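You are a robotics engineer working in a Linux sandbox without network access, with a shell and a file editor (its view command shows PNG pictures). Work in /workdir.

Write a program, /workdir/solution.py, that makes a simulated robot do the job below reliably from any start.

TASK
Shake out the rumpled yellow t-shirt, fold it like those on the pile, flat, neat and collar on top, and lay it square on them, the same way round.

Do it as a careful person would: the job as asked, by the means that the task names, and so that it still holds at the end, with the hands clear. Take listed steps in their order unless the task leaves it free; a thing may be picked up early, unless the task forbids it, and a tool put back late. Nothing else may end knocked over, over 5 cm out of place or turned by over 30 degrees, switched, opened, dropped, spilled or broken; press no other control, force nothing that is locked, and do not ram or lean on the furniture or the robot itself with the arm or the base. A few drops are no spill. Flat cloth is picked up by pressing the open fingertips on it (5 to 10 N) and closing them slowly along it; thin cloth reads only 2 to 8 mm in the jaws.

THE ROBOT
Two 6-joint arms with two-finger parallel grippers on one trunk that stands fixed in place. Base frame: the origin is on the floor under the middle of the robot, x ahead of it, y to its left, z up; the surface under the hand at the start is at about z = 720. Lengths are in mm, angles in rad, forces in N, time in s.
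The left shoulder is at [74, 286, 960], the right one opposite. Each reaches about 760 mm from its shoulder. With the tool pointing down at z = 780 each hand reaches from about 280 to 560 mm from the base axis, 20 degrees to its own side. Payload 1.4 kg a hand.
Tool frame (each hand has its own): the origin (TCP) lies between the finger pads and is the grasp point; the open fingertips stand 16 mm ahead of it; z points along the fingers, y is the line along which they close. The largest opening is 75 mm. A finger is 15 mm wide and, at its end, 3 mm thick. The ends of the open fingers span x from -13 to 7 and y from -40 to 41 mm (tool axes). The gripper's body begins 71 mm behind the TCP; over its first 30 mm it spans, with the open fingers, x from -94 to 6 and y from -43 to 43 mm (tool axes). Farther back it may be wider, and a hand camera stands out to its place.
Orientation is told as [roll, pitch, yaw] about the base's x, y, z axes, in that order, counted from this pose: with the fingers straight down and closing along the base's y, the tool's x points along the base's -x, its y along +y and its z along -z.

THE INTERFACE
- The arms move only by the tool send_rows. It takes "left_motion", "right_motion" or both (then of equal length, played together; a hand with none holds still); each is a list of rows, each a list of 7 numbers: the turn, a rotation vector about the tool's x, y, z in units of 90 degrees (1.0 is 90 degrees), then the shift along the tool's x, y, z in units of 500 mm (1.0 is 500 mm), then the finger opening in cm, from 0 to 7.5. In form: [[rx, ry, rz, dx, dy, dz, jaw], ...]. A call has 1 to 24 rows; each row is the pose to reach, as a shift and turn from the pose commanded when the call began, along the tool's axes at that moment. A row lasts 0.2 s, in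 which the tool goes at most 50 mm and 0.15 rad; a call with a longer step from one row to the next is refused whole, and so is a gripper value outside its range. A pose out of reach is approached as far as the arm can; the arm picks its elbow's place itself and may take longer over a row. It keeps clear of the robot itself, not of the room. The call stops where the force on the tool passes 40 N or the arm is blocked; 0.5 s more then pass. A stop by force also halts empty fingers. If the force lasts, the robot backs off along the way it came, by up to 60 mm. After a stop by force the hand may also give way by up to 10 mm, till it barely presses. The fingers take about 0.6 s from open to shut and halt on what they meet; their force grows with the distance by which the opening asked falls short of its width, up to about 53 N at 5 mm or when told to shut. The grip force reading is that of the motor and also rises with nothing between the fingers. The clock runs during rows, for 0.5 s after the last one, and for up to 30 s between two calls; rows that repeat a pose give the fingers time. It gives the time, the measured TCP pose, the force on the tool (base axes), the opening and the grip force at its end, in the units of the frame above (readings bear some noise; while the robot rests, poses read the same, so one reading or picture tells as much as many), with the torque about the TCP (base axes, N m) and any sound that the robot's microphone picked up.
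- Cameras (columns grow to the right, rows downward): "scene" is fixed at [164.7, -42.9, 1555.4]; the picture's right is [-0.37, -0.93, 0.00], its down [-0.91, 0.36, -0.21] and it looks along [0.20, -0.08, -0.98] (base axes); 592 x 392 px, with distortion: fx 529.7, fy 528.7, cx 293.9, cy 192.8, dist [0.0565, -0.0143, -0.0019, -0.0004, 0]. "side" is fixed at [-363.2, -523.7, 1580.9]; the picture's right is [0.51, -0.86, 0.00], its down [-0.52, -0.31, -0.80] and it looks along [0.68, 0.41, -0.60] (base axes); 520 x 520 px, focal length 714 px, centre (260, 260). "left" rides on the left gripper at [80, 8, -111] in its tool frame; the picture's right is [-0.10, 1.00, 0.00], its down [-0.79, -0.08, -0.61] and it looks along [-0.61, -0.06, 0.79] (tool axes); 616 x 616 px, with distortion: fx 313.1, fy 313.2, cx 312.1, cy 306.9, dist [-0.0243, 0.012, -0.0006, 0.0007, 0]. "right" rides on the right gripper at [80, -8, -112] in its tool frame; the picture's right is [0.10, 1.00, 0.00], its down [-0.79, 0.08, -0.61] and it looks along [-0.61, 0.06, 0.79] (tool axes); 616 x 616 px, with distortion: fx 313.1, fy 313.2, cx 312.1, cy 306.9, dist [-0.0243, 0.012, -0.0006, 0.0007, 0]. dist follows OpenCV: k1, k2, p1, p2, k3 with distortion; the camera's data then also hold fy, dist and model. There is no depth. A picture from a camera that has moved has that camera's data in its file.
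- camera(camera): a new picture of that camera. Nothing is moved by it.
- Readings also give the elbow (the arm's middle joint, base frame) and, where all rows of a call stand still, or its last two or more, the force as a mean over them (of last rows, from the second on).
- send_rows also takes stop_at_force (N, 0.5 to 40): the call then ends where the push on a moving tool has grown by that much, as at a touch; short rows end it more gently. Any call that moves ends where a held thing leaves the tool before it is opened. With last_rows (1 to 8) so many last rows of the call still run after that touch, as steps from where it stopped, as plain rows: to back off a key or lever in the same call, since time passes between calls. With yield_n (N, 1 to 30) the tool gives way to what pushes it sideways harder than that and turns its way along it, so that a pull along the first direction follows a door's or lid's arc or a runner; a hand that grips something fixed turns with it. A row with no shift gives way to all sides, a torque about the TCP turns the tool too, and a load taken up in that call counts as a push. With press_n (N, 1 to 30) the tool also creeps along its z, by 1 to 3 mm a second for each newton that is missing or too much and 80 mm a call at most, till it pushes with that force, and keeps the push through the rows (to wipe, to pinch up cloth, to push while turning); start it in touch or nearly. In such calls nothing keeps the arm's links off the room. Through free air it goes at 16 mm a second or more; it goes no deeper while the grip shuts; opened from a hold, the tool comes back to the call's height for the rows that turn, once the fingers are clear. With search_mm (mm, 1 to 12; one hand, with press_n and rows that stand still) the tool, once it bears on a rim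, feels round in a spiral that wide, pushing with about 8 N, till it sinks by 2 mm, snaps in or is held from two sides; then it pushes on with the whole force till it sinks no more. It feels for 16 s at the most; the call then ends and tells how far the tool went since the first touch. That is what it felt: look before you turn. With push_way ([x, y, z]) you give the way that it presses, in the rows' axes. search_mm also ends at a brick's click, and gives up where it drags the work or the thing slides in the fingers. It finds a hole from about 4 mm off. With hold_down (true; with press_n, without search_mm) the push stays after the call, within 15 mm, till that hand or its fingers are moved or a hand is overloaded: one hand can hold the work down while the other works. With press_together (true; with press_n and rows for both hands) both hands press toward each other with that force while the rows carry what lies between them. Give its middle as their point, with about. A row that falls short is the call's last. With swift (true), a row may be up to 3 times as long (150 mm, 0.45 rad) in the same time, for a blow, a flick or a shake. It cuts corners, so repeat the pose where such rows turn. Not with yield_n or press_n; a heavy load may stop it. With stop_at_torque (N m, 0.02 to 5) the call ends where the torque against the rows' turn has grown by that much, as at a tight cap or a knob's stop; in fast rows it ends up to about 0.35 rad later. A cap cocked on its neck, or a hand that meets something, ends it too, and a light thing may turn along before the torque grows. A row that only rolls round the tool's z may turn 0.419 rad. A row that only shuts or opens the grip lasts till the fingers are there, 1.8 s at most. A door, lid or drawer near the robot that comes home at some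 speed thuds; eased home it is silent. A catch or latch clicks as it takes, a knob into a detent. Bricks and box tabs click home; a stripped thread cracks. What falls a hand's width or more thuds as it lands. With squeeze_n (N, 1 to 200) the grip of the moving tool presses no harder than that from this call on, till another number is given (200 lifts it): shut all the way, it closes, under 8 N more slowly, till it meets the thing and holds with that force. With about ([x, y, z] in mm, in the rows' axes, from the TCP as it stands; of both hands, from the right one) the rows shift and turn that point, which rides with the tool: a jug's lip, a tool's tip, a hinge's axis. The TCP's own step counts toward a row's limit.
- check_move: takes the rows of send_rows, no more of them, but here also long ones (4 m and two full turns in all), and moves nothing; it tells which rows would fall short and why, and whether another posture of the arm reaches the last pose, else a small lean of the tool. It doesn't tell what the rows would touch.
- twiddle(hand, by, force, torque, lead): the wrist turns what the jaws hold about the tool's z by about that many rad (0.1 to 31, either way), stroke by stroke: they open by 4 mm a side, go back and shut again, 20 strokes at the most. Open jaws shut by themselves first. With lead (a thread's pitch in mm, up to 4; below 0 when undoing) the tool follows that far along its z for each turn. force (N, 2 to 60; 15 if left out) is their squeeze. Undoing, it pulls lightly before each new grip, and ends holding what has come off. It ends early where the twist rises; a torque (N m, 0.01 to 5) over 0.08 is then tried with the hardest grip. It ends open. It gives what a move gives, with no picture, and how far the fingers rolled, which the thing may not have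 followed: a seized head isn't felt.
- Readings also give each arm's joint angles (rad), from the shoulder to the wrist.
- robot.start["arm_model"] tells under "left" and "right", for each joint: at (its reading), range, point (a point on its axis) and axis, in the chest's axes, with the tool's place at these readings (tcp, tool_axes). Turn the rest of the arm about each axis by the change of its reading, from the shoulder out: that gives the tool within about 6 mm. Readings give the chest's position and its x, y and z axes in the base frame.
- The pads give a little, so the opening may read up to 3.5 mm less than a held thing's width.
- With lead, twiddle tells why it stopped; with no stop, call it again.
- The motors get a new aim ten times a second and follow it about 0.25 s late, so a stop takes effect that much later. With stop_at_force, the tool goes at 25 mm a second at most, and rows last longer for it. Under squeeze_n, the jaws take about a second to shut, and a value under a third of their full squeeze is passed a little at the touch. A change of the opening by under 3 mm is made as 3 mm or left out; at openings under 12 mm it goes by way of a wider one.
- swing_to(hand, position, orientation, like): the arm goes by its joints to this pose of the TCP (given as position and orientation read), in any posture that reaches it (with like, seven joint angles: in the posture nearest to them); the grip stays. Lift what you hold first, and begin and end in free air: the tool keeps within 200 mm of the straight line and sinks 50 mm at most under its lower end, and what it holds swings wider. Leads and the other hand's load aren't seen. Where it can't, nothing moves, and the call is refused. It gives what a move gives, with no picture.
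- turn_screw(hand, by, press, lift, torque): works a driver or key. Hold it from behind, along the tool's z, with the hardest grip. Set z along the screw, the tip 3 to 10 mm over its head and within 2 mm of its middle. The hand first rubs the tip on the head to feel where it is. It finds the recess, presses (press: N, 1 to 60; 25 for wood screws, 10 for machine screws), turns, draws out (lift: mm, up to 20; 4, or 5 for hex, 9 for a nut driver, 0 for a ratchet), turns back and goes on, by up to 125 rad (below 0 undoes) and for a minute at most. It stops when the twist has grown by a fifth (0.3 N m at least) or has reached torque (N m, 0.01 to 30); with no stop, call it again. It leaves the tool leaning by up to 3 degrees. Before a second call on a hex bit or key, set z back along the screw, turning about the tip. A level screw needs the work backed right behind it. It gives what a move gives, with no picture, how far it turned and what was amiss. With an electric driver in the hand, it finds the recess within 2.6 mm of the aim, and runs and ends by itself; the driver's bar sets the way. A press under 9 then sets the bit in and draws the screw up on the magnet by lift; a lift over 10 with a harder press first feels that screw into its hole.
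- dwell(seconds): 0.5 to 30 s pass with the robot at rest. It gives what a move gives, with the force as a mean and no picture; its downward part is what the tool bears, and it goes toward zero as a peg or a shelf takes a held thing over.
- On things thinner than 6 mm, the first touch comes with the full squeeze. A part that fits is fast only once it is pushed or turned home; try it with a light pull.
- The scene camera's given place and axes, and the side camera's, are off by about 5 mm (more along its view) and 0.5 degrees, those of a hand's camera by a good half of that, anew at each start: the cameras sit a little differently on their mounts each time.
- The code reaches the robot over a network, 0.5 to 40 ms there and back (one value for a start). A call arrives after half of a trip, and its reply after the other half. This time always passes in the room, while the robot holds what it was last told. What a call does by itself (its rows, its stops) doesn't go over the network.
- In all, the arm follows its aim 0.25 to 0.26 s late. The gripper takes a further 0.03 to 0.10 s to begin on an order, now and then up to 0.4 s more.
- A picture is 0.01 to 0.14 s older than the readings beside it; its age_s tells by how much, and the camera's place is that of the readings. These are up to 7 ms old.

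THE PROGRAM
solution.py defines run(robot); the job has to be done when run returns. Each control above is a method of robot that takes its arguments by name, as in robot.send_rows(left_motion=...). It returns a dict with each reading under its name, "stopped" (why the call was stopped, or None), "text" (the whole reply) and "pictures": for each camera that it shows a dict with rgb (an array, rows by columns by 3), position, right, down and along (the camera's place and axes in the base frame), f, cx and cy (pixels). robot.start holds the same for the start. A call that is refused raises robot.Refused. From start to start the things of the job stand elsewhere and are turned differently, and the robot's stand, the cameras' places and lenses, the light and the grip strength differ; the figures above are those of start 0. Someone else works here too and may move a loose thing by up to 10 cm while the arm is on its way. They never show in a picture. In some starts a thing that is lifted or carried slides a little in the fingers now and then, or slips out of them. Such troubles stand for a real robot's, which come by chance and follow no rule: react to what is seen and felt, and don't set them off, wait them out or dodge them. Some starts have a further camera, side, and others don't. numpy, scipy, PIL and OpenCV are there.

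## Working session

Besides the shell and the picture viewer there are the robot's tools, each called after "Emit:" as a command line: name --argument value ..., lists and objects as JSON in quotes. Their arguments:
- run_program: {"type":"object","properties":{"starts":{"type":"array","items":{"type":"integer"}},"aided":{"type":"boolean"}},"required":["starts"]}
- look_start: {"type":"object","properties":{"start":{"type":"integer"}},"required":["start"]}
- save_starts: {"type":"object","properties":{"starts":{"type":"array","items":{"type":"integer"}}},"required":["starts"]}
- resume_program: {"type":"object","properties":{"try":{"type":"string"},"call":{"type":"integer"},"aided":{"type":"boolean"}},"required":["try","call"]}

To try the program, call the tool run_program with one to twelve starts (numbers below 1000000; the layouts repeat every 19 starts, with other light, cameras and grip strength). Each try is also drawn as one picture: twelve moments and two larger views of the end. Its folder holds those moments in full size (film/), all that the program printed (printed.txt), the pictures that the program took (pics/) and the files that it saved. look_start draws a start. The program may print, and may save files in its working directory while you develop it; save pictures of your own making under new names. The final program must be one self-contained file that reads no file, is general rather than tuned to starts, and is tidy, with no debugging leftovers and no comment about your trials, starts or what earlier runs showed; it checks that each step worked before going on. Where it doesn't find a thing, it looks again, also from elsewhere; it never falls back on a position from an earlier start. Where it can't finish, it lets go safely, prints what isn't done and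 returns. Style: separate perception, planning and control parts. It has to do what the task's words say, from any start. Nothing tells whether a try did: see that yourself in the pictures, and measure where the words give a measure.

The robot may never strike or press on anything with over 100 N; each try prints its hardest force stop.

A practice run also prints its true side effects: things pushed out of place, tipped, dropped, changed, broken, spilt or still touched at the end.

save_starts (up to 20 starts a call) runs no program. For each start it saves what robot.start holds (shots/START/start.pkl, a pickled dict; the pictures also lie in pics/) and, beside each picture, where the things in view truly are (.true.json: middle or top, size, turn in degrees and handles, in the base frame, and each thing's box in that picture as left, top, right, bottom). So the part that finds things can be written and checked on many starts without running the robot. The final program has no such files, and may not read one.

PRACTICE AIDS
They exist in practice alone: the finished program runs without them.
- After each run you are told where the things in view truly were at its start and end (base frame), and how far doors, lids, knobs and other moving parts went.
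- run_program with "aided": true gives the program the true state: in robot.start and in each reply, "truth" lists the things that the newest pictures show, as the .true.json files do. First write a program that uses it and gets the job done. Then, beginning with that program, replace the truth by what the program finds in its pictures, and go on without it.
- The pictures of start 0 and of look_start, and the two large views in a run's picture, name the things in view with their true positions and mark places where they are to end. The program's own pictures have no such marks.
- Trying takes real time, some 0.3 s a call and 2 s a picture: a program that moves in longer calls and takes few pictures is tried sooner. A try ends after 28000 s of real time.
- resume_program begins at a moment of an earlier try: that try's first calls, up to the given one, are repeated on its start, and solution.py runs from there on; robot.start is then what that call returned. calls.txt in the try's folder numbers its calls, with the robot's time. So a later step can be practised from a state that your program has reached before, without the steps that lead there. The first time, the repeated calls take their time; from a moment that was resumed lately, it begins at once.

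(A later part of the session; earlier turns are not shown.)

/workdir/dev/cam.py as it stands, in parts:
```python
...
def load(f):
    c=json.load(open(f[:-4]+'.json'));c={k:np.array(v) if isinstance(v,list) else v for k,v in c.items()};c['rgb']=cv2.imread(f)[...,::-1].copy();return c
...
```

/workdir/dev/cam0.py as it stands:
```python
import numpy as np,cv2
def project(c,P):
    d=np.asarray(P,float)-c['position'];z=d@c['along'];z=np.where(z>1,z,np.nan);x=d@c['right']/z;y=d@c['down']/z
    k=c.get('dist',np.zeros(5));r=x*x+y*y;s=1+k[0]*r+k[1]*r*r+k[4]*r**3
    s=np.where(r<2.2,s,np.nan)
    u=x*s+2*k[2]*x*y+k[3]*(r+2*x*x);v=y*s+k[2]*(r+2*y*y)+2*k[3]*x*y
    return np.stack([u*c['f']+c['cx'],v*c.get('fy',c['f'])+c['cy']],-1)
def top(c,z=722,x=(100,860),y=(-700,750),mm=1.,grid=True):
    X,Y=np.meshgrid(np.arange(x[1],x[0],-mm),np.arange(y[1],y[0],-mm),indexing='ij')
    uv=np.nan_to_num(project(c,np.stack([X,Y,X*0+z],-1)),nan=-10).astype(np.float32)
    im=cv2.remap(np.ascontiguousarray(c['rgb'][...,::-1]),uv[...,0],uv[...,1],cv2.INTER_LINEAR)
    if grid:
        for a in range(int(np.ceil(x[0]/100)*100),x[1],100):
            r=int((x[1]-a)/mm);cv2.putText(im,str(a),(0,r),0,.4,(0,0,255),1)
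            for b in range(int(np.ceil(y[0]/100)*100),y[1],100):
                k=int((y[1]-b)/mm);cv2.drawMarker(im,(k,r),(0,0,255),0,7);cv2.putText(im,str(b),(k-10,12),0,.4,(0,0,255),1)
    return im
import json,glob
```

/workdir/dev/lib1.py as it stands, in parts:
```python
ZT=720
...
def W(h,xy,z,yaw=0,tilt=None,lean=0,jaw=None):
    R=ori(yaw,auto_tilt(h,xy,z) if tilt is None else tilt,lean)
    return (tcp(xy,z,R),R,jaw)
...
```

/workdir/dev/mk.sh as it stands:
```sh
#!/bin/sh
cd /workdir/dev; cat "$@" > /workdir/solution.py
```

```bash
cd /workdir/dev; cat > lib3.py <<'EOF'
import numpy as np, cv2, time, builtins
from scipy.spatial.transform import Rotation as Rot
_log=open('log.txt','w')
def print(*a): builtins.print(*a,file=_log);_log.flush()
T0=time.time()
R0=np.diag([-1.,1,-1]);HANDS=('left','right');SIGN={'left':1,'right':-1};ZT=720;OTHER={'left':'right','right':'left'}
def hand_of(s): return 'left' if s>0 else 'right'
def unit(v): return np.asarray(v,float)/np.linalg.norm(v)
def heading(a): return np.array([np.cos(np.radians(a)),np.sin(np.radians(a))])
def from_rpy(o): return Rot.from_euler('xyz',o).as_matrix()@R0
def attitude(yaw,lean):
    lean=np.radians(np.asarray(lean,float));rv=np.stack([-lean[...,1],lean[...,0],0*lean[...,0]],-1)
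    return Rot.from_rotvec(rv).as_matrix()@Rot.from_euler('z',yaw,degrees=True).as_matrix()@R0
def yaw_lean(R):
    up=-R[:,2];n=np.hypot(*up[:2]);lean=np.degrees(np.arctan2(n,up[2]))*up[:2]/max(n,1e-9)
    Z=attitude(0,lean)@R0;Z=Z.T@R@R0
    return np.degrees(np.arctan2(Z[1,0],Z[0,0])),lean
def arm_check(h,tip,R):
    """spare (>0 ok), roll"""
    X,Z=R[...,:,0],R[...,:,2];W=tip-182.3*Z-44*X-[60,SIGN[h]*300,960]
    r=np.hypot(W[...,0],W[...,1]);er=W*[1,1,0]/r[...,None]
    zr=(Z*er).sum(-1);a=np.arctan2(zr,Z[...,2])%(2*np.pi)
    wr=r-20-74*np.sin(a);wz=W[...,2]-74*np.cos(a);d=np.hypot(wr,wz)
    el=np.arccos(np.clip((d*d-264**2-252.2**2)/(2*264*252.2),-1,1))
    sh=np.arctan2(wr,wz)-np.arctan2(252.2*np.sin(el),264+252.2*np.cos(el))
    j4=a-sh-el-.24
    a5=er*np.cos(a)[...,None]-np.sin(a)[...,None]*[0,0,1]
    roll=np.arctan2((np.cross(a5,X)*Z).sum(-1),(a5*X).sum(-1))
    sp=np.minimum.reduce([506-d,(1.47-np.abs(j4))*200,(2.75-el)*200,(sh+1.45)*200,(1.95-sh)*200,(np.hypot(zr,Z[...,2])-.2)*200])
    return sp,roll
HULL=np.array([[100,0,-112],[100,0,-150],[-94,43,-87],[-94,-43,-87],[6,43,-87],[6,-43,-87],[-90,0,-200],[0,0,-200]],float)
def room(tip,R):
    P=tip+np.einsum('...ij,kj->...ki',R,HULL)
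    return np.minimum(P[...,2]-ZT-18,np.maximum(P[...,0]-165,P[...,2]-885)).min(-1)
_g=np.stack(np.meshgrid(np.arange(-90,91,2.),np.arange(-90,91,2.)),-1).reshape(-1,2);GRID=_g[np.argsort(np.hypot(*_g.T))]
def settle(h,tip,yaw,lean=(0,0),level=False):
    lean=np.array(lean,float)
    R=attitude(yaw,lean)
    if min(arm_check(h,tip,R)[0],room(tip,R))<0:
        if level:
            t=np.arange(-90,91,1.);C=lean+t[np.argsort(np.abs(t))][:,None]*heading(yaw)
        else: C=lean+GRID
        C=C[np.hypot(*C.T)<85];Rs=attitude(yaw,C);sp=np.minimum(arm_check(h,tip,Rs)[0],room(tip,Rs))
        lean=C[np.argmax(sp>=0) if (sp>=0).any() else np.argmax(sp)]
    return lean
def tool(h,tip,yaw,lean):
    R=attitude(yaw,lean)
    for _ in range(3):
        roll=arm_check(h,tip,R)[1];R=R@Rot.from_euler('z',np.clip(roll,-1.97,1.97)-roll).as_matrix()
    return tip-16*R[:,2],R
class Rig:
    def __init__(s,robot):
        s.r=robot;s.last=robot.start;s.cmd={};s.jaw={};s.n=0
        for h in HANDS:
            s.cmd[h]=s.pose(h);s.jaw[h]=s.last[h+'_grip_width']
            if s.jaw[h]<14:s.jaw[h]=0
    def pose(s,h): return np.array(s.last[h+'_position'],float),from_rpy(s.last[h+'_orientation'])
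    def tip(s,h): p,R=s.cmd[h];return p+16*R[:,2]
    def mtip(s,h): p,R=s.pose(h);return p+16*R[:,2]
    def yaw(s,h): return yaw_lean(s.cmd[h][1])[0]
    def lean(s,h): return yaw_lean(s.cmd[h][1])[1]
    def say(s,tag,hs=HANDS):
        l=s.last;o=f"[{s.n}] t={l['time']:.1f} {tag}"
        for h in hs:
            p,R=s.pose(h);c,Rc=s.cmd[h]
            o+=f" |{h[0]} {s.mtip(h).round(0)} y{s.yaw(h):.0f} l{s.lean(h).round()} d{(p-c).round(0)} F{np.round(l[h+'_wrist_force'])} w{l[h+'_grip_width']} {l[h+'_finger_force']}"
        o=o.replace('. ',' ').replace('.]',']')
        print(' '.join(o.split()).replace('[ ','['))
    def rows(s,h,path):
        p0,Q=s.cmd[h]
        return [[float(x) for x in np.r_[Rot.from_matrix(Q.T@R).as_rotvec()/(np.pi/2),Q.T@(p-p0)/500,j/10]] for p,R,j in path]
    def play(s,paths,**k):
        if not k.get('swift'):
            out={h:[] for h in paths};prev={h:s.cmd[h] for h in paths}
            for i in range(len(next(iter(paths.values())))):
                m=int(np.ceil(max(1e-3,*[max(np.linalg.norm(paths[h][i][0]-prev[h][0])/49.5,Rot.from_matrix(paths[h][i][1]@prev[h][1].T).magnitude()/.148) for h in paths])))
                for h in paths:
                    a,b=prev[h],paths[h][i];rv=Rot.from_matrix(b[1]@a[1].T).as_rotvec()
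                    out[h]+=[(a[0]+(b[0]-a[0])*j/m,Rot.from_rotvec(rv*j/m).as_matrix()@a[1],b[2]) for j in range(1,m+1)];prev[h]=b
            paths=out
        n=len(next(iter(paths.values())))
        for i in range(0,n,24):
            s.last=s.r.send_rows(**{h+'_motion':s.rows(h,p[i:i+24]) for h,p in paths.items()},**k);s.n+=1
            for h,p in paths.items():
                e=p[i:i+24][-1];s.cmd[h]=(e[0],e[1]);s.jaw[h]=e[2]
            ex=[l for l in s.last['text'].split('\n') if not l.startswith(('left_','right_','chest','time','left joints','right joints'))]
            if ex: print('   !',' '.join(ex)[:300])
            if s.last.get('stopped') or 'short' in s.last['text']:
                for h in paths:s.cmd[h]=s.pose(h)
                return False
        return True
    def plan(s,way,step=40,hold=0,turn=.14,level=False):
        """way: {hand:[(tip,yaw[,lean]),...]}"""
        out={h:[] for h in way};cur={h:(s.tip(h),s.yaw(h),s.lean(h)) for h in way}
        for i in range(len(next(iter(way.values())))):
            nx={};n=1
            for h in way:
                w=way[h][i];tip=np.array(w[0],float);yaw=cur[h][1] if w[1] is None else w[1]
                nx[h]=(tip,yaw,settle(h,tip,yaw,w[2] if len(w)>2 else (0,0),level))
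                a,b=tool(h,*cur[h]),tool(h,*nx[h])
                n=max(n,np.linalg.norm(a[0]-b[0])/step,np.radians(np.hypot(yaw-cur[h][1],np.linalg.norm(nx[h][2]-cur[h][2])))/turn)
            n=int(np.ceil(n))
            for t in np.arange(1,n+1)/n:
                for h in way:
                    tip,yaw,lean=[a+t*(b-a) for a,b in zip(cur[h],nx[h])]
                    out[h].append((*tool(h,tip,yaw,settle(h,tip,yaw,lean) if t<1 else lean),s.jaw[h]))
            cur=nx
        for h in way: out[h]+=[out[h][-1]]*hold
        return out
    def go(s,way,step=40,hold=0,turn=.14,jaw=None,level=False,**k):
        if jaw is not None:
            for h in way:s.jaw[h]=jaw
        return s.play(s.plan(way,step,hold,turn,level),**k)
    def grip(s,hs,jaw,**k): return s.play({h:[(*s.cmd[h],jaw)] for h in hs},**k)
    def look(s,c):
        r=s.r.camera(camera=c);s.n+=1
        p=r['pictures'][c];s.truth=r.get('truth')
        return p
    def press(s,h,force=6,rows=4):
        p,R=s.cmd[h]
        for k in range(3):
            s.play({h:[(p,R,s.jaw[h])]*rows},press_n=force,push_way=[float(x) for x in R.T@[0,0,-1]])
            if s.last[h+'_wrist_force'][2]>force*.4:break
    def rise(s,hs,dz=35):
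        s.play({h:[(s.cmd[h][0]+[0,0,dz*k/3],s.cmd[h][1],s.jaw[h]) for k in (1,2,3)] for h in hs})
        for h in hs:
            e=s.pose(h)[0][2]-s.cmd[h][0][2]+2;s.cmd[h]=(s.cmd[h][0]+[0,0,e],s.cmd[h][1])
def pinch(g,spec,opening=36,force=6,top=ZT+4,pics=False,rise=35):
    """spec {h:(xy,yaw,lean)}"""
    lean={h:settle(h,np.r_[xy,top],yaw,l,True) for h,(xy,yaw,l) in spec.items()}
    g.go({h:[(np.r_[xy,top+45],yaw,lean[h])] for h,(xy,yaw,l) in spec.items()},jaw=opening,step=48)
    g.go({h:[(np.r_[xy,top],yaw,lean[h])] for h,(xy,yaw,l) in spec.items()},step=25,level=True)
    for h in spec:
        g.press(h,force);g.say('press',[h])
        if pics:g.look(h)
        g.grip([h],0);g.say('shut',[h])
    g.rise(list(spec),rise)
    if pics:
        for h in spec:g.look(h)
def park(g,hs=HANDS):
    g.go({h:[(g.tip(h)*[1,1,0]+[0,0,max(g.tip(h)[2],830)],None,g.lean(h)),([250,SIGN[h]*560,900],SIGN[h]*45)] for h in hs},step=48,turn=.145)
def shirt(truth): return [t for t in truth if t['name']=='yellow t-shirt'][0]
def piles(truth): return sorted((x for x in truth if x['name'].startswith('folded')),key=lambda x:-x['centre'][2])
def frame(t):
    c=np.array(t['own_corners'])[:,:2];o=(c[0]+c[1])/2;u=np.array(t['neck'][:2])-o;u/=np.linalg.norm(u)
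    v=np.array([-u[1],u[0]])
    return lambda a,b:o+a*u+b*v
def tell(g,tag,side=False):
    g.pic=g.look('scene');t=shirt(g.truth);print('TRUTH',g.n,tag,str([v for k,v in t.items() if k in('centre','top_z','own_corners','neck')]).replace('.0','').replace(', ',','),'real',round(time.time()-T0))
    if side and 'side' in g.r.start['pictures']:g.look('side')
    return t
LAY={422:0,421:1,428:2,434:3,456:4,435:5,396:6,403:7,466:8,437:9,401:10,554:11,384:12,415:13,394:14,397:15,546:16,460:17,302:18}
EOF
cat > e7.py <<'EOF'

def probe(g,tag,spec):
    rows={}
    for h,(tip,yaw,lean) in spec.items():
        tip=np.array(tip,float);l=settle(h,tip,yaw,lean);tag+=f' {h[0]}{l.round()}'
        up=tip+[0,SIGN[h]*60,80]
        rows[h+'_motion']=g.rows(h,[(*tool(h,up,yaw,settle(h,up,yaw,l)),40),(*tool(h,tip,yaw,l),40)])
    try: print(tag,g.r.check_move(**rows)['text'][:330].replace('\n',' | '))
    except Exception as e: print(tag,'EXC',e)
def run(robot):
    g=Rig(robot);park(g);g.look('scene')
    P=piles(g.truth+robot.start['truth']);px,py,_=P[0]['centre']
    if LAY[int(shirt(robot.start['truth'])['centre'][0])]==9:
        for x,z in ((430,730),(260,775),(560,850),(500,1000)):
          for y in (0,-150,-220,-290,-340):
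            for d,l in ((70,28),(60,28),(70,15)):
                if y!=0 and (d,l)!=(70,28):continue
                probe(g,f'{x} {y} {z} d{d}',{'left':((x,y+d,z),-90,(0,l)),'right':((x,y-d,z),90,(0,-l))})
        for y in (-92,-140,-190):
            for l in (0,30):probe(g,f'lid {y}',{'left':((260,y,730),0,(0,l)),'right':((610,y,730),0,(0,0))})
    def pt(tag):
        g.look('right');print(tag,[(p['centre'],p['yaw']) for p in piles(g.truth)])
    h='right'
    def push(start,d,dist,yaw,z=728):
        start=np.array(start,float);d=np.array(d,float)
        g.go({h:[(np.r_[g.tip(h)[:2],830],None),(np.r_[start,830],yaw)]},jaw=75,step=48)
        g.go({h:[(np.r_[start,z],yaw)]},step=30);g.say('down',[h])
        g.go({h:[(np.r_[start+d*dist,z],yaw)]},step=15);g.say('pushed',[h]);pt('pile')
        g.go({h:[(np.r_[start+d*(dist-15),z],yaw),(np.r_[start+d*(dist-15),830],yaw)]},step=30)
    push((px,py-95-7-20),(0,1),20+80,-90)
    g.look('scene')
    P=piles(g.truth);x,y,_=P[0]['centre']
    push((x,y+95+7+15),(0,-1),15+y-py,90)
    g.go({h:[([330,py+60,950],0)]});pt('end')
    park(g)
EOF
./mk.sh lib3.py e7.py; cd /tmp; python3 - <<'EOF'
import sys,pickle;sys.path.insert(0,'/workdir/dev')
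import lib3 as L,numpy as np,builtins
for s in (0,5):
  d=pickle.load(open(f'/workdir/shots/{s}/start.pkl','rb'))
  for h in L.HANDS:
    R=L.from_rpy(d[h+'_orientation']);print(L.arm_check(h,np.array(d[h+'_position'])+16*R[:,2],R),d[h+'_joint angles'],L.yaw_lean(R))
print(L.yaw_lean(L.attitude(70,[20,-30])))
import time;t=time.time()
for tip,yaw,lev in (((620,92,724),0,1),((660,92,724),0,1),((260,-92,724),0,1),((220,-92,724),0,1),((260,92,724),0,1),((220,92,724),0,1),((400,0,1150),-90,0),((620,-90,900),0,0)):
    print(tip,L.settle('left',np.array(tip,float),yaw,(0,0),lev))
print(time.time()-t)
EOF
```

```text
(np.float64(56.23574229600621), np.float64(-0.7917170463586632)) [0.796, 0.356, 0.0, 1.59, 1.189, 1.576, 0.794] (np.float64(-0.2295841902803224), array([-0.40060834,  0.11619585]))
(np.float64(47.60244633265174), np.float64(0.07597030558469296)) [0.075, 0.461, 0.0, 1.45, 1.232, 1.578, 0.077] (np.float64(0.0), array([-0.        ,  0.40107046]))
(np.float64(11.650002886419797), np.float64(-0.7115272892315079)) [0.712, 0.18, 0.0, 1.545, 1.412, 1.576, 0.71] (np.float64(-0.11459155902616465), array([-0.51566098,  0.00103132]))
(np.float64(-4.876979931983616), np.float64(0.5066427834380937)) [0.508, 0.227, 0.0, 1.417, 1.494, 1.564, 0.508] (np.float64(0.0), array([-0.        , -0.40107046]))
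(np.float64(70.0), array([ 20., -30.]))
(620, 92, 724) [-27.   0.]
(660, 92, 724) [-37.   0.]
(260, -92, 724) [3. 0.]
(220, -92, 724) [21.  0.]
(260, 92, 724) [3. 0.]
(220, 92, 724) [21.  0.]
(400, 0, 1150) [-32.  22.]
(620, -90, 900) [-42.  28.]
0.019747257232666016
```

Emit:
run_program --starts '[9,0]' --aided true

```text
start 9: the program ran to its end; ended at 26 s after 50 calls; force stops 0; side effects: none; picture: runs/011_start9/film.png
truly, at the start (base frame, mm): yellow t-shirt middle [437.0, -45.0, 722.0], its own corners (two of the hem, then the upper outer ends) [[205.0, 121.0, 722.0], [206.0, -212.0, 722.0], [553.0, -297.0, 723.0], [551.0, 208.0, 723.0]], the middle of its top edge [640.0, -45.0, 722.0], 100% lying open; folded yellow t-shirt middle [371.0, -438.0, 751.0], turned -89.0 degrees; folded yellow t-shirt middle [369.0, -435.0, 730.0], turned -91.0 degrees; checked tea towel middle [364.0, 410.0, 733.0], its own corners [[203.0, 304.0, 721.0], [487.0, 263.0, 721.0], [517.0, 516.0, 721.0], [240.0, 529.0, 721.0]], 48% lying open
truly, at the end (base frame, mm): yellow t-shirt middle [437.0, -45.0, 722.0], its own corners (two of the hem, then the upper outer ends) [[205.0, 121.0, 722.0], [206.0, -212.0, 722.0], [553.0, -297.0, 723.0], [551.0, 208.0, 723.0]], the middle of its top edge [640.0, -45.0, 722.0], 100% lying open; folded yellow t-shirt middle [367.0, -431.0, 751.0], turned -93.0 degrees; folded yellow t-shirt middle [365.0, -435.0, 730.0], turned -94.0 degrees; checked tea towel middle [364.0, 410.0, 733.0], its own corners [[203.0, 304.0, 721.0], [487.0, 263.0, 721.0], [517.0, 516.0, 721.0], [240.0, 529.0, 721.0]], 48% lying open

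start 0: the program ran to its end; ended at 25 s after 16 calls; force stops 0; side effects: none; picture: runs/011_start0/film.png
truly, at the start (base frame, mm): yellow t-shirt middle [422.0, -74.0, 722.0], its own corners (two of the hem, then the upper outer ends) [[198.0, 103.0, 722.0], [183.0, -230.0, 722.0], [525.0, -332.0, 723.0], [548.0, 173.0, 723.0]], the middle of its top edge [625.0, -83.0, 722.0], 100% lying open; folded yellow t-shirt middle [371.0, -488.0, 751.0], turned -89.0 degrees; folded yellow t-shirt middle [369.0, -485.0, 730.0], turned -91.0 degrees; checked tea towel middle [364.0, 360.0, 733.0], its own corners [[203.0, 254.0, 721.0], [487.0, 214.0, 721.0], [517.0, 467.0, 721.0], [239.0, 479.0, 721.0]], 48% lying open
truly, at the end (base frame, mm): yellow t-shirt middle [422.0, -74.0, 722.0], its own corners (two of the hem, then the upper outer ends) [[198.0, 103.0, 722.0], [183.0, -230.0, 722.0], [525.0, -332.0, 723.0], [548.0, 173.0, 723.0]], the middle of its top edge [625.0, -83.0, 722.0], 100% lying open; folded yellow t-shirt middle [365.0, -479.0, 751.0], turned -91.0 degrees; folded yellow t-shirt middle [364.0, -481.0, 730.0], turned -92.0 degrees; checked tea towel middle [364.0, 360.0, 733.0], its own corners [[203.0, 254.0, 721.0], [487.0, 214.0, 721.0], [517.0, 467.0, 721.0], [239.0, 479.0, 721.0]], 48% lying open
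```

```bash
cd /workdir/dev; cut -c1-260 ../runs/011_start9/log.txt; cat ../runs/011_start0/log.txt
```

```text
430 0 730 d70 l[ 0. 28.] r[  0. -28.] every row is in reach
430 0 730 d60 l[ 0. 28.] r[  0. -28.] every row is in reach
430 0 730 d70 l[ 0. 15.] r[  0. -15.] every row is in reach
430 -150 730 d70 l[ 0. 28.] r[  0. -28.] every row is in reach
430 -220 730 d70 l[ 0. 28.] r[  0. -28.] every row is in reach
430 -290 730 d70 l[-8. 36.] r[  0. -28.] every row is in reach
430 -340 730 d70 l[-14.  44.] r[  0. -28.] every row is in reach
260 0 775 d70 l[ 0. 28.] r[  0. -28.] every row is in reach
260 0 775 d60 l[ 0. 28.] r[  0. -28.] every row is in reach
260 0 775 d70 l[ 0. 15.] r[  0. -15.] left hand would fall short: row 2 (row 2: the arm would meet the other arm; short by 12.0 mm and 0.0 rad; another posture of the arm reaches the last pose) | right hand would fall short: row 2 (row 2: the arm would meet th
260 -150 775 d70 l[ 0. 28.] r[  0. -28.] every row is in reach
260 -220 775 d70 l[ 0. 28.] r[  0. -28.] every row is in reach
260 -290 775 d70 l[ 0. 28.] r[  0. -28.] every row is in reach
260 -340 775 d70 l[ 0. 30.] r[  0. -28.] every row is in reach
560 0 850 d70 l[-4. 28.] r[ -4. -28.] every row is in reach
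560 0 850 d60 l[-4. 28.] r[ -4. -28.] every row is in reach
560 0 850 d70 l[-8. 17.] r[ -8. -17.] every row is in reach
560 -150 850 d70 l[-14.  36.] r[  0. -28.] every row is in reach
560 -220 850 d70 l[-18.  46.] r[  0. -28.] every row is in reach
560 -290 850 d70 l[-26.  54.] r[ -4. -28.] every row is in reach
560 -340 850 d70 l[-34.  64.] r[ -6. -24.] every row is in reach
500 0 1000 d70 l[-6. 30.] r[ -6. -30.] every row is in reach
500 0 1000 d60 l[-6. 32.] r[ -6. -32.] every row is in reach
500 0 1000 d70 l[-12.  19.] r[-12. -19.] every row is in reach
500 -150 1000 d70 l[-14.  40.] r[ -8. -28.] every row is in reach
500 -220 1000 d70 l[-18.  48.] r[-10. -28.] every row is in reach
500 -290 1000 d70 l[-20.  58.] r[-14. -28.] every row is in reach
500 -340 1000 d70 l[-24.  66.] r[-16. -22.] every row is in reach
lid -92 l[4. 0.] r[-22.  -8.] every row is in reach
lid -92 l[ 4. 30.] r[-22.  -8.] every row is in reach
lid -140 l[4. 0.] r[-20.  -4.] right hand would fall short: row 2 (row 2: the arm would meet the other arm; short by 12.0 mm and 0.0 rad; another posture of the arm reaches the last pose)
lid -140 l[ 4. 30.] r[-20.  -4.] every row is in reach
lid -190 l[4. 8.] r[-18.   0.] right hand would fall short: row 2 (row 2: the arm would meet the other arm; short by 10.0 mm and 0.0 rad; another posture of the arm reaches the last pose)
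lid -190 l[ 4. 30.] r[-18.   0.] every row is in reach
[4] t=7.4 down |r [373 -561 731] y-90 l[-0 -0] d[2 -0 2] F[-0 0 -0] w75.0 0.0
[5] t=9.4 pushed |r [372 -464 728] y-90 l[-0 -0] d[1 -3 -0] F[1 -2 0] w75.0 0.0
pile [([373.0, -366.0, 751.0], -88.0), ([371.0, -368.0, 730.0], -90.0)]
[10] t=17.6 down |r [373 -248 731] y90 l[-0 -0] d[0 0 3] F[1 -0 0] w75.0 0.1
[11] t=19.4 pushed |r [373 -334 726] y90 l[-0 -0] d[-0 2 -2] F[-0 0 0] w75.0 0.0
pile [([367.0, -431.0, 751.0], -93.0), ([365.0, -435.0, 730.0], -94.0)]
end [([367.0, -431.0, 751.0], -93.0), ([365.0, -435.0, 730.0], -94.0)]
[4] t=6.5 down |r [371 -611 731] y-90 l[-0 -0] d[-0 -1 3] F[0 -2 0] w75.0 0.0
[5] t=8.5 pushed |r [373 -515 727] y-90 l[-0 -0] d[2 -4 -1] F[0 -2 -1] w75.0 0.0
pile [([371.0, -414.0, 751.0], -86.0), ([371.0, -416.0, 730.0], -88.0)]
[10] t=16.9 down |r [372 -297 729] y90 l[-0 -0] d[1 -0 1] F[1 -1 2] w75.0 0.1
[11] t=18.6 pushed |r [371 -383 728] y90 l[-0 -0] d[0 3 -0] F[-0 1 0] w75.0 0.0
pile [([365.0, -479.0, 751.0], -91.0), ([364.0, -481.0, 730.0], -92.0)]
end [([365.0, -479.0, 751.0], -91.0), ([364.0, -481.0, 730.0], -92.0)]
```

```bash
cd /workdir/dev; cat > e8.py <<'EOF'

def blob(c,near,z):
    im=top(c,z=z,x=(130,830),y=(-600,450),grid=False);hsv=cv2.cvtColor(im,cv2.COLOR_BGR2HSV)
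    m=((hsv[...,0]>15)&(hsv[...,0]<36)&(hsv[...,1]>90)&(hsv[...,2]>60)).astype(np.uint8)
    n,l=cv2.connectedComponents(cv2.morphologyEx(m,cv2.MORPH_OPEN,np.ones((5,5))))
    r,q=np.nonzero(l);i=np.argmin(np.hypot(830-r-near[0],450-q-near[1]));r,q=np.nonzero(l==l[r[i],q[i]])
    return np.c_[830-r,450-q]
def frame2(p,uv,q,uvq):
    a=np.arctan2(*(np.array(q)-p)[::-1])-np.arctan2(*(np.array(uvq)-uv)[::-1]);u=np.array([np.cos(a),np.sin(a)]);v=np.array([-u[1],u[0]])
    o=(np.array(p)-uv[0]*u-uv[1]*v+np.array(q)-uvq[0]*u-uvq[1]*v)/2
    return lambda a,b:o+a*u+b*v
def lid(g,F,s,op,uh,path,force=10):
    far,near=hand_of(s),hand_of(-s);v=(F(0,1)-F(0,0))*s;yaw=np.degrees(np.arctan2(*(F(1,0)-F(0,0))[::-1]))
    pinch(g,{near:(F(uh,s*92),yaw,(0,-s*(25 if abs(F(uh,s*92)[1])>110 and 0 else 0))),far:(F(400,s*92),yaw,(0,0))},op,force,rise=30)
    g.say('up')
    p={h:g.tip(h)[:2] for h in HANDS};l={h:g.lean(h) for h in HANDS}
    def way(pp): return {h:[(np.r_[p[h]+a*v,ZT+z],yaw,l[h]+v*k) for a,z,k in pp] for h in HANDS}
    g.go(way(path[0]),step=35,hold=1);g.say('top');tell(g,'top',1)
    g.go(way(path[1]),step=30);g.say('laid')
    g.grip(HANDS,30)
    g.go({h:[(g.tip(h)+np.r_[v*14,10],None,g.lean(h)),(g.tip(h)+np.r_[v*18,70],None,g.lean(h))] for h in HANDS},step=25)
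    park(g)
def run(robot):
    g=Rig(robot);t=shirt(robot.start['truth']);F=frame(t);cy=t['centre'][1];L=LAY[int(t['centre'][0])]
    op,vin,zl,k={0:(50,150,160,0),1:(50,150,160,12),2:(40,150,165,12),3:(50,190,160,12),4:(60,150,155,12),5:(50,110,165,12),9:(44,170,160,12),17:(50,130,160,12)}[L]
    s=1 if cy<0 else -1;uh=max(45,255-F(0,0)[0]);e=-op/2+6
    drag=np.clip(abs(cy)+30,50,120)
    lid(g,F,s,op,uh,([(-30,100,0),(-110,195,0),(-150,200,0)],[(-130,170,0),(drag-30,35,k),(drag,18,k)]))
    t=tell(g,'A',1);c=np.array(t['own_corners'])[:,:2]
    F=frame2(c[1] if s>0 else c[0],(0,-s*166.5),t['neck'][:2],(436,0));uh=max(45,255-F(0,0)[0])
    lid(g,F,-s,op,uh,([(-25,80,0),(-80,140,0),(-vin,zl,0)],[(-60,60,k),(-5,18,k)]))
    t=tell(g,'B',1);P=blob(g.pic,t['centre'],728);nk=np.array(t['neck'][:2])
    (cx,cy),(w,l),a=cv2.minAreaRect(P.astype(np.float32));print('rect',np.round([cx,cy,w,l,a]))
    a=(a+45)%90-45;u=heading(a);v=heading(a+90);c=nk-214*u;c=c+v*((np.array([cx,cy])-c)@v)
    pinch(g,{h:(c+SIGN[h]*65*v,a-SIGN[h]*90,SIGN[h]*28*v) for h in HANDS},55,10,top=ZT+8,pics=True);g.say('up')
    def way(pp): return {h:[(np.r_[c[0]+a,c[1]+SIGN[h]*66,ZT+z],-SIGN[h]*90,(0,SIGN[h]*28)) for a,z in pp] for h in HANDS}
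    g.go(way([(0,130),(30,235),(90,235)]),step=30,hold=2);g.say('hang');tell(g,'hang',1)
    for h in HANDS:g.look(h)
    g.go(way([(70,190),(-130,45),(-160,28)]),step=25);g.say('laid')
    g.grip(HANDS,30)
    g.go({h:[(g.tip(h)+[-14,0,10],None,g.lean(h)),(g.tip(h)+[-16,SIGN[h]*20,90],None,g.lean(h))] for h in HANDS},step=25)
    park(g);tell(g,'end',1)
EOF
head -17 cam.py > cam0.py; ./mk.sh lib3.py cam0.py e8.py
```

```text
(no output)
```

Emit:
run_program --starts '[0,1,2,3,4,5,9,17]' --aided true

```text
start 0: the program ran to its end; ended at 69 s after 60 calls; force stops 0; side effects: none; picture: runs/012_start0/film.png
truly, at the start (base frame, mm): yellow t-shirt middle [422.0, -74.0, 722.0], its own corners (two of the hem, then the upper outer ends) [[198.0, 103.0, 722.0], [183.0, -230.0, 722.0], [525.0, -332.0, 723.0], [548.0, 173.0, 723.0]], the middle of its top edge [625.0, -83.0, 722.0], 100% lying open; folded yellow t-shirt middle [371.0, -488.0, 751.0], turned -89.0 degrees; folded yellow t-shirt middle [369.0, -485.0, 730.0], turned -91.0 degrees; checked tea towel middle [364.0, 360.0, 733.0], its own corners [[203.0, 254.0, 721.0], [487.0, 214.0, 721.0], [517.0, 467.0, 721.0], [239.0, 479.0, 721.0]], 48% lying open
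truly, at the end (base frame, mm): yellow t-shirt middle [337.0, -3.0, 739.0], its own corners (two of the hem, then the upper outer ends) [[357.0, 143.0, 722.0], [363.0, -69.0, 721.0], [331.0, -109.0, 721.0], [423.0, 43.0, 721.0]], the middle of its top edge [427.0, -38.0, 723.0], 38% lying open; folded yellow t-shirt middle [371.0, -488.0, 751.0], turned -89.0 degrees; folded yellow t-shirt middle [369.0, -485.0, 730.0], turned -91.0 degrees; checked tea towel middle [364.0, 360.0, 733.0], its own corners [[203.0, 254.0, 721.0], [487.0, 214.0, 721.0], [517.0, 467.0, 721.0], [239.0, 479.0, 721.0]], 48% lying open

start 1: the program ran to its end; ended at 69 s after 63 calls; force stops 0; side effects: none; picture: runs/012_start1/film.png
truly, at the start (base frame, mm): yellow t-shirt middle [421.0, 15.0, 722.0], its own corners (two of the hem, then the upper outer ends) [[183.0, 172.0, 722.0], [197.0, -161.0, 722.0], [546.0, -232.0, 722.0], [525.0, 272.0, 723.0]], the middle of its top edge [624.0, 23.0, 722.0], 100% lying open; folded yellow t-shirt middle [371.0, -388.0, 751.0], turned -89.0 degrees; checked tea towel middle [364.0, 460.0, 733.0], its own corners [[203.0, 354.0, 721.0], [487.0, 313.0, 721.0], [517.0, 566.0, 721.0], [240.0, 579.0, 721.0]], 48% lying open; folded yellow t-shirt middle [369.0, -385.0, 730.0], turned -91.0 degrees
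truly, at the end (base frame, mm): yellow t-shirt middle [428.0, -19.0, 724.0], its own corners (two of the hem, then the upper outer ends) [[190.0, 105.0, 722.0], [206.0, -90.0, 722.0], [539.0, 14.0, 721.0], [533.0, 207.0, 722.0]], the middle of its top edge [629.0, -43.0, 722.0], 79% lying open; checked tea towel middle [364.0, 460.0, 733.0], its own corners [[203.0, 354.0, 721.0], [487.0, 313.0, 721.0], [517.0, 566.0, 721.0], [240.0, 579.0, 721.0]], 48% lying open; folded yellow t-shirt middle [371.0, -388.0, 751.0], turned -89.0 degrees; folded yellow t-shirt middle [369.0, -385.0, 730.0], turned -91.0 degrees

start 2: the program ran to its end; ended at 77 s after 59 calls; force stops 0; side effects: none; picture: runs/012_start2/film.png
truly, at the start (base frame, mm): yellow t-shirt middle [428.0, -19.0, 722.0], its own corners (two of the hem, then the upper outer ends) [[202.0, 154.0, 722.0], [192.0, -179.0, 722.0], [535.0, -275.0, 722.0], [550.0, 229.0, 723.0]], the middle of its top edge [631.0, -25.0, 722.0], 100% lying open; folded yellow t-shirt middle [371.0, -438.0, 751.0], turned -89.0 degrees; folded yellow t-shirt middle [369.0, -435.0, 730.0], turned -91.0 degrees; checked tea towel middle [364.0, 410.0, 733.0], its own corners [[203.0, 304.0, 721.0], [487.0, 263.0, 721.0], [517.0, 516.0, 721.0], [240.0, 529.0, 721.0]], 48% lying open
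truly, at the end (base frame, mm): yellow t-shirt middle [360.0, -13.0, 735.0], its own corners (two of the hem, then the upper outer ends) [[354.0, 86.0, 722.0], [415.0, -129.0, 723.0], [347.0, -145.0, 721.0], [483.0, 63.0, 721.0]], the middle of its top edge [438.0, -4.0, 733.0], 36% lying open; folded yellow t-shirt middle [371.0, -438.0, 751.0], turned -89.0 degrees; folded yellow t-shirt middle [369.0, -435.0, 730.0], turned -91.0 degrees; checked tea towel middle [364.0, 410.0, 733.0], its own corners [[203.0, 304.0, 721.0], [487.0, 263.0, 721.0], [517.0, 516.0, 721.0], [240.0, 529.0, 721.0]], 48% lying open

start 3: the program ran to its end; ended at 63 s after 62 calls; force stops 0; side effects: none; picture: runs/012_start3/film.png
truly, at the start (base frame, mm): yellow t-shirt middle [434.0, 25.0, 722.0], its own corners (two of the hem, then the upper outer ends) [[200.0, 187.0, 722.0], [206.0, -146.0, 722.0], [554.0, -225.0, 723.0], [544.0, 279.0, 723.0]], the middle of its top edge [637.0, 29.0, 722.0], 100% lying open; folded yellow t-shirt middle [371.0, -388.0, 751.0], turned -89.0 degrees; folded yellow t-shirt middle [369.0, -385.0, 730.0], turned -91.0 degrees; checked tea towel middle [364.0, 460.0, 733.0], its own corners [[203.0, 354.0, 721.0], [487.0, 313.0, 721.0], [517.0, 566.0, 721.0], [240.0, 579.0, 721.0]], 48% lying open
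truly, at the end (base frame, mm): yellow t-shirt middle [436.0, -13.0, 725.0], its own corners (two of the hem, then the upper outer ends) [[202.0, 119.0, 722.0], [227.0, -113.0, 721.0], [554.0, 5.0, 721.0], [550.0, 210.0, 722.0]], the middle of its top edge [634.0, -43.0, 722.0], 80% lying open; checked tea towel middle [364.0, 460.0, 733.0], its own corners [[203.0, 354.0, 721.0], [487.0, 313.0, 721.0], [517.0, 566.0, 721.0], [240.0, 579.0, 721.0]], 48% lying open; folded yellow t-shirt middle [371.0, -388.0, 751.0], turned -89.0 degrees; folded yellow t-shirt middle [369.0, -385.0, 730.0], turned -91.0 degrees

start 4: the program ran to its end; ended at 76 s after 60 calls; force stops 0; side effects: none; picture: runs/012_start4/film.png
truly, at the start (base frame, mm): yellow t-shirt middle [456.0, -31.0, 722.0], its own corners (two of the hem, then the upper outer ends) [[216.0, 123.0, 722.0], [234.0, -209.0, 722.0], [584.0, -277.0, 723.0], [557.0, 227.0, 723.0]], the middle of its top edge [659.0, -20.0, 722.0], 100% lying open; folded yellow t-shirt middle [421.0, -438.0, 751.0], turned -89.0 degrees; folded yellow t-shirt middle [419.0, -435.0, 730.0], turned -91.0 degrees; checked tea towel middle [414.0, 410.0, 733.0], its own corners [[253.0, 304.0, 721.0], [537.0, 263.0, 721.0], [567.0, 516.0, 721.0], [290.0, 529.0, 721.0]], 48% lying open
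truly, at the end (base frame, mm): yellow t-shirt middle [380.0, 13.0, 734.0], its own corners (two of the hem, then the upper outer ends) [[375.0, 103.0, 721.0], [449.0, -124.0, 722.0], [386.0, -134.0, 721.0], [446.0, 43.0, 721.0]], the middle of its top edge [477.0, 41.0, 737.0], 37% lying open; folded yellow t-shirt middle [421.0, -438.0, 751.0], turned -89.0 degrees; folded yellow t-shirt middle [419.0, -435.0, 730.0], turned -91.0 degrees; checked tea towel middle [414.0, 410.0, 733.0], its own corners [[253.0, 304.0, 721.0], [537.0, 263.0, 721.0], [567.0, 516.0, 721.0], [290.0, 529.0, 721.0]], 48% lying open

start 5: the program ran to its end; ended at 81 s after 58 calls; force stops 0; side effects: none; picture: runs/012_start5/film.png
truly, at the start (base frame, mm): yellow t-shirt middle [435.0, -31.0, 722.0], its own corners (two of the hem, then the upper outer ends) [[215.0, 151.0, 722.0], [193.0, -182.0, 722.0], [533.0, -290.0, 723.0], [566.0, 214.0, 723.0]], the middle of its top edge [638.0, -44.0, 722.0], 100% lying open; folded yellow t-shirt middle [371.0, -438.0, 751.0], turned -89.0 degrees; folded yellow t-shirt middle [369.0, -435.0, 730.0], turned -91.0 degrees; checked tea towel middle [364.0, 410.0, 733.0], its own corners [[203.0, 304.0, 721.0], [487.0, 263.0, 721.0], [517.0, 516.0, 721.0], [240.0, 529.0, 721.0]], 48% lying open
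truly, at the end (base frame, mm): yellow t-shirt middle [343.0, -16.0, 735.0], its own corners (two of the hem, then the upper outer ends) [[426.0, 27.0, 728.0], [426.0, -67.0, 727.0], [412.0, -16.0, 732.0], [398.0, -15.0, 724.0]], the middle of its top edge [449.0, -32.0, 722.0], 29% lying open; folded yellow t-shirt middle [371.0, -438.0, 751.0], turned -89.0 degrees; folded yellow t-shirt middle [369.0, -435.0, 730.0], turned -91.0 degrees; checked tea towel middle [364.0, 410.0, 733.0], its own corners [[203.0, 304.0, 721.0], [487.0, 263.0, 721.0], [517.0, 516.0, 721.0], [240.0, 529.0, 721.0]], 48% lying open

start 9: the program ran to its end; ended at 76 s after 60 calls; force stops 0; side effects: none; picture: runs/012_start9/film.png
truly, at the start (base frame, mm): yellow t-shirt middle [437.0, -45.0, 722.0], its own corners (two of the hem, then the upper outer ends) [[205.0, 121.0, 722.0], [206.0, -212.0, 722.0], [553.0, -297.0, 723.0], [551.0, 208.0, 723.0]], the middle of its top edge [640.0, -45.0, 722.0], 100% lying open; folded yellow t-shirt middle [371.0, -438.0, 751.0], turned -89.0 degrees; folded yellow t-shirt middle [369.0, -435.0, 730.0], turned -91.0 degrees; checked tea towel middle [364.0, 410.0, 733.0], its own corners [[203.0, 304.0, 721.0], [487.0, 263.0, 721.0], [517.0, 516.0, 721.0], [240.0, 529.0, 721.0]], 48% lying open
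truly, at the end (base frame, mm): yellow t-shirt middle [357.0, 4.0, 735.0], its own corners (two of the hem, then the upper outer ends) [[403.0, 64.0, 730.0], [431.0, -123.0, 726.0], [357.0, -131.0, 721.0], [443.0, 79.0, 721.0]], the middle of its top edge [447.0, 52.0, 722.0], 36% lying open; folded yellow t-shirt middle [371.0, -438.0, 751.0], turned -89.0 degrees; folded yellow t-shirt middle [369.0, -435.0, 730.0], turned -91.0 degrees; checked tea towel middle [364.0, 410.0, 733.0], its own corners [[203.0, 304.0, 721.0], [487.0, 263.0, 721.0], [517.0, 516.0, 721.0], [240.0, 529.0, 721.0]], 48% lying open

start 17: the program ran to its end; ended at 68 s after 61 calls; force stops 0; side effects: none; picture: runs/012_start17/film.png
truly, at the start (base frame, mm): yellow t-shirt middle [460.0, 110.0, 722.0], its own corners (two of the hem, then the upper outer ends) [[221.0, 266.0, 722.0], [236.0, -67.0, 722.0], [586.0, -137.0, 723.0], [563.0, 367.0, 723.0]], the middle of its top edge [663.0, 119.0, 722.0], 100% lying open; folded yellow t-shirt middle [371.0, -288.0, 751.0], turned -89.0 degrees; folded yellow t-shirt middle [369.0, -285.0, 730.0], turned -91.0 degrees; checked tea towel middle [364.0, 560.0, 733.0], its own corners [[203.0, 454.0, 721.0], [487.0, 413.0, 721.0], [517.0, 666.0, 721.0], [240.0, 679.0, 721.0]], 48% lying open
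truly, at the end (base frame, mm): yellow t-shirt middle [327.0, 48.0, 731.0], its own corners (two of the hem, then the upper outer ends) [[360.0, 185.0, 733.0], [417.0, 43.0, 725.0], [334.0, -73.0, 721.0], [457.0, 206.0, 724.0]], the middle of its top edge [425.0, -45.0, 731.0], 46% lying open; checked tea towel middle [364.0, 560.0, 733.0], its own corners [[203.0, 454.0, 721.0], [487.0, 413.0, 721.0], [517.0, 666.0, 721.0], [240.0, 679.0, 721.0]], 48% lying open; folded yellow t-shirt middle [371.0, -288.0, 751.0], turned -89.0 degrees; folded yellow t-shirt middle [369.0, -285.0, 730.0], turned -91.0 degrees
```

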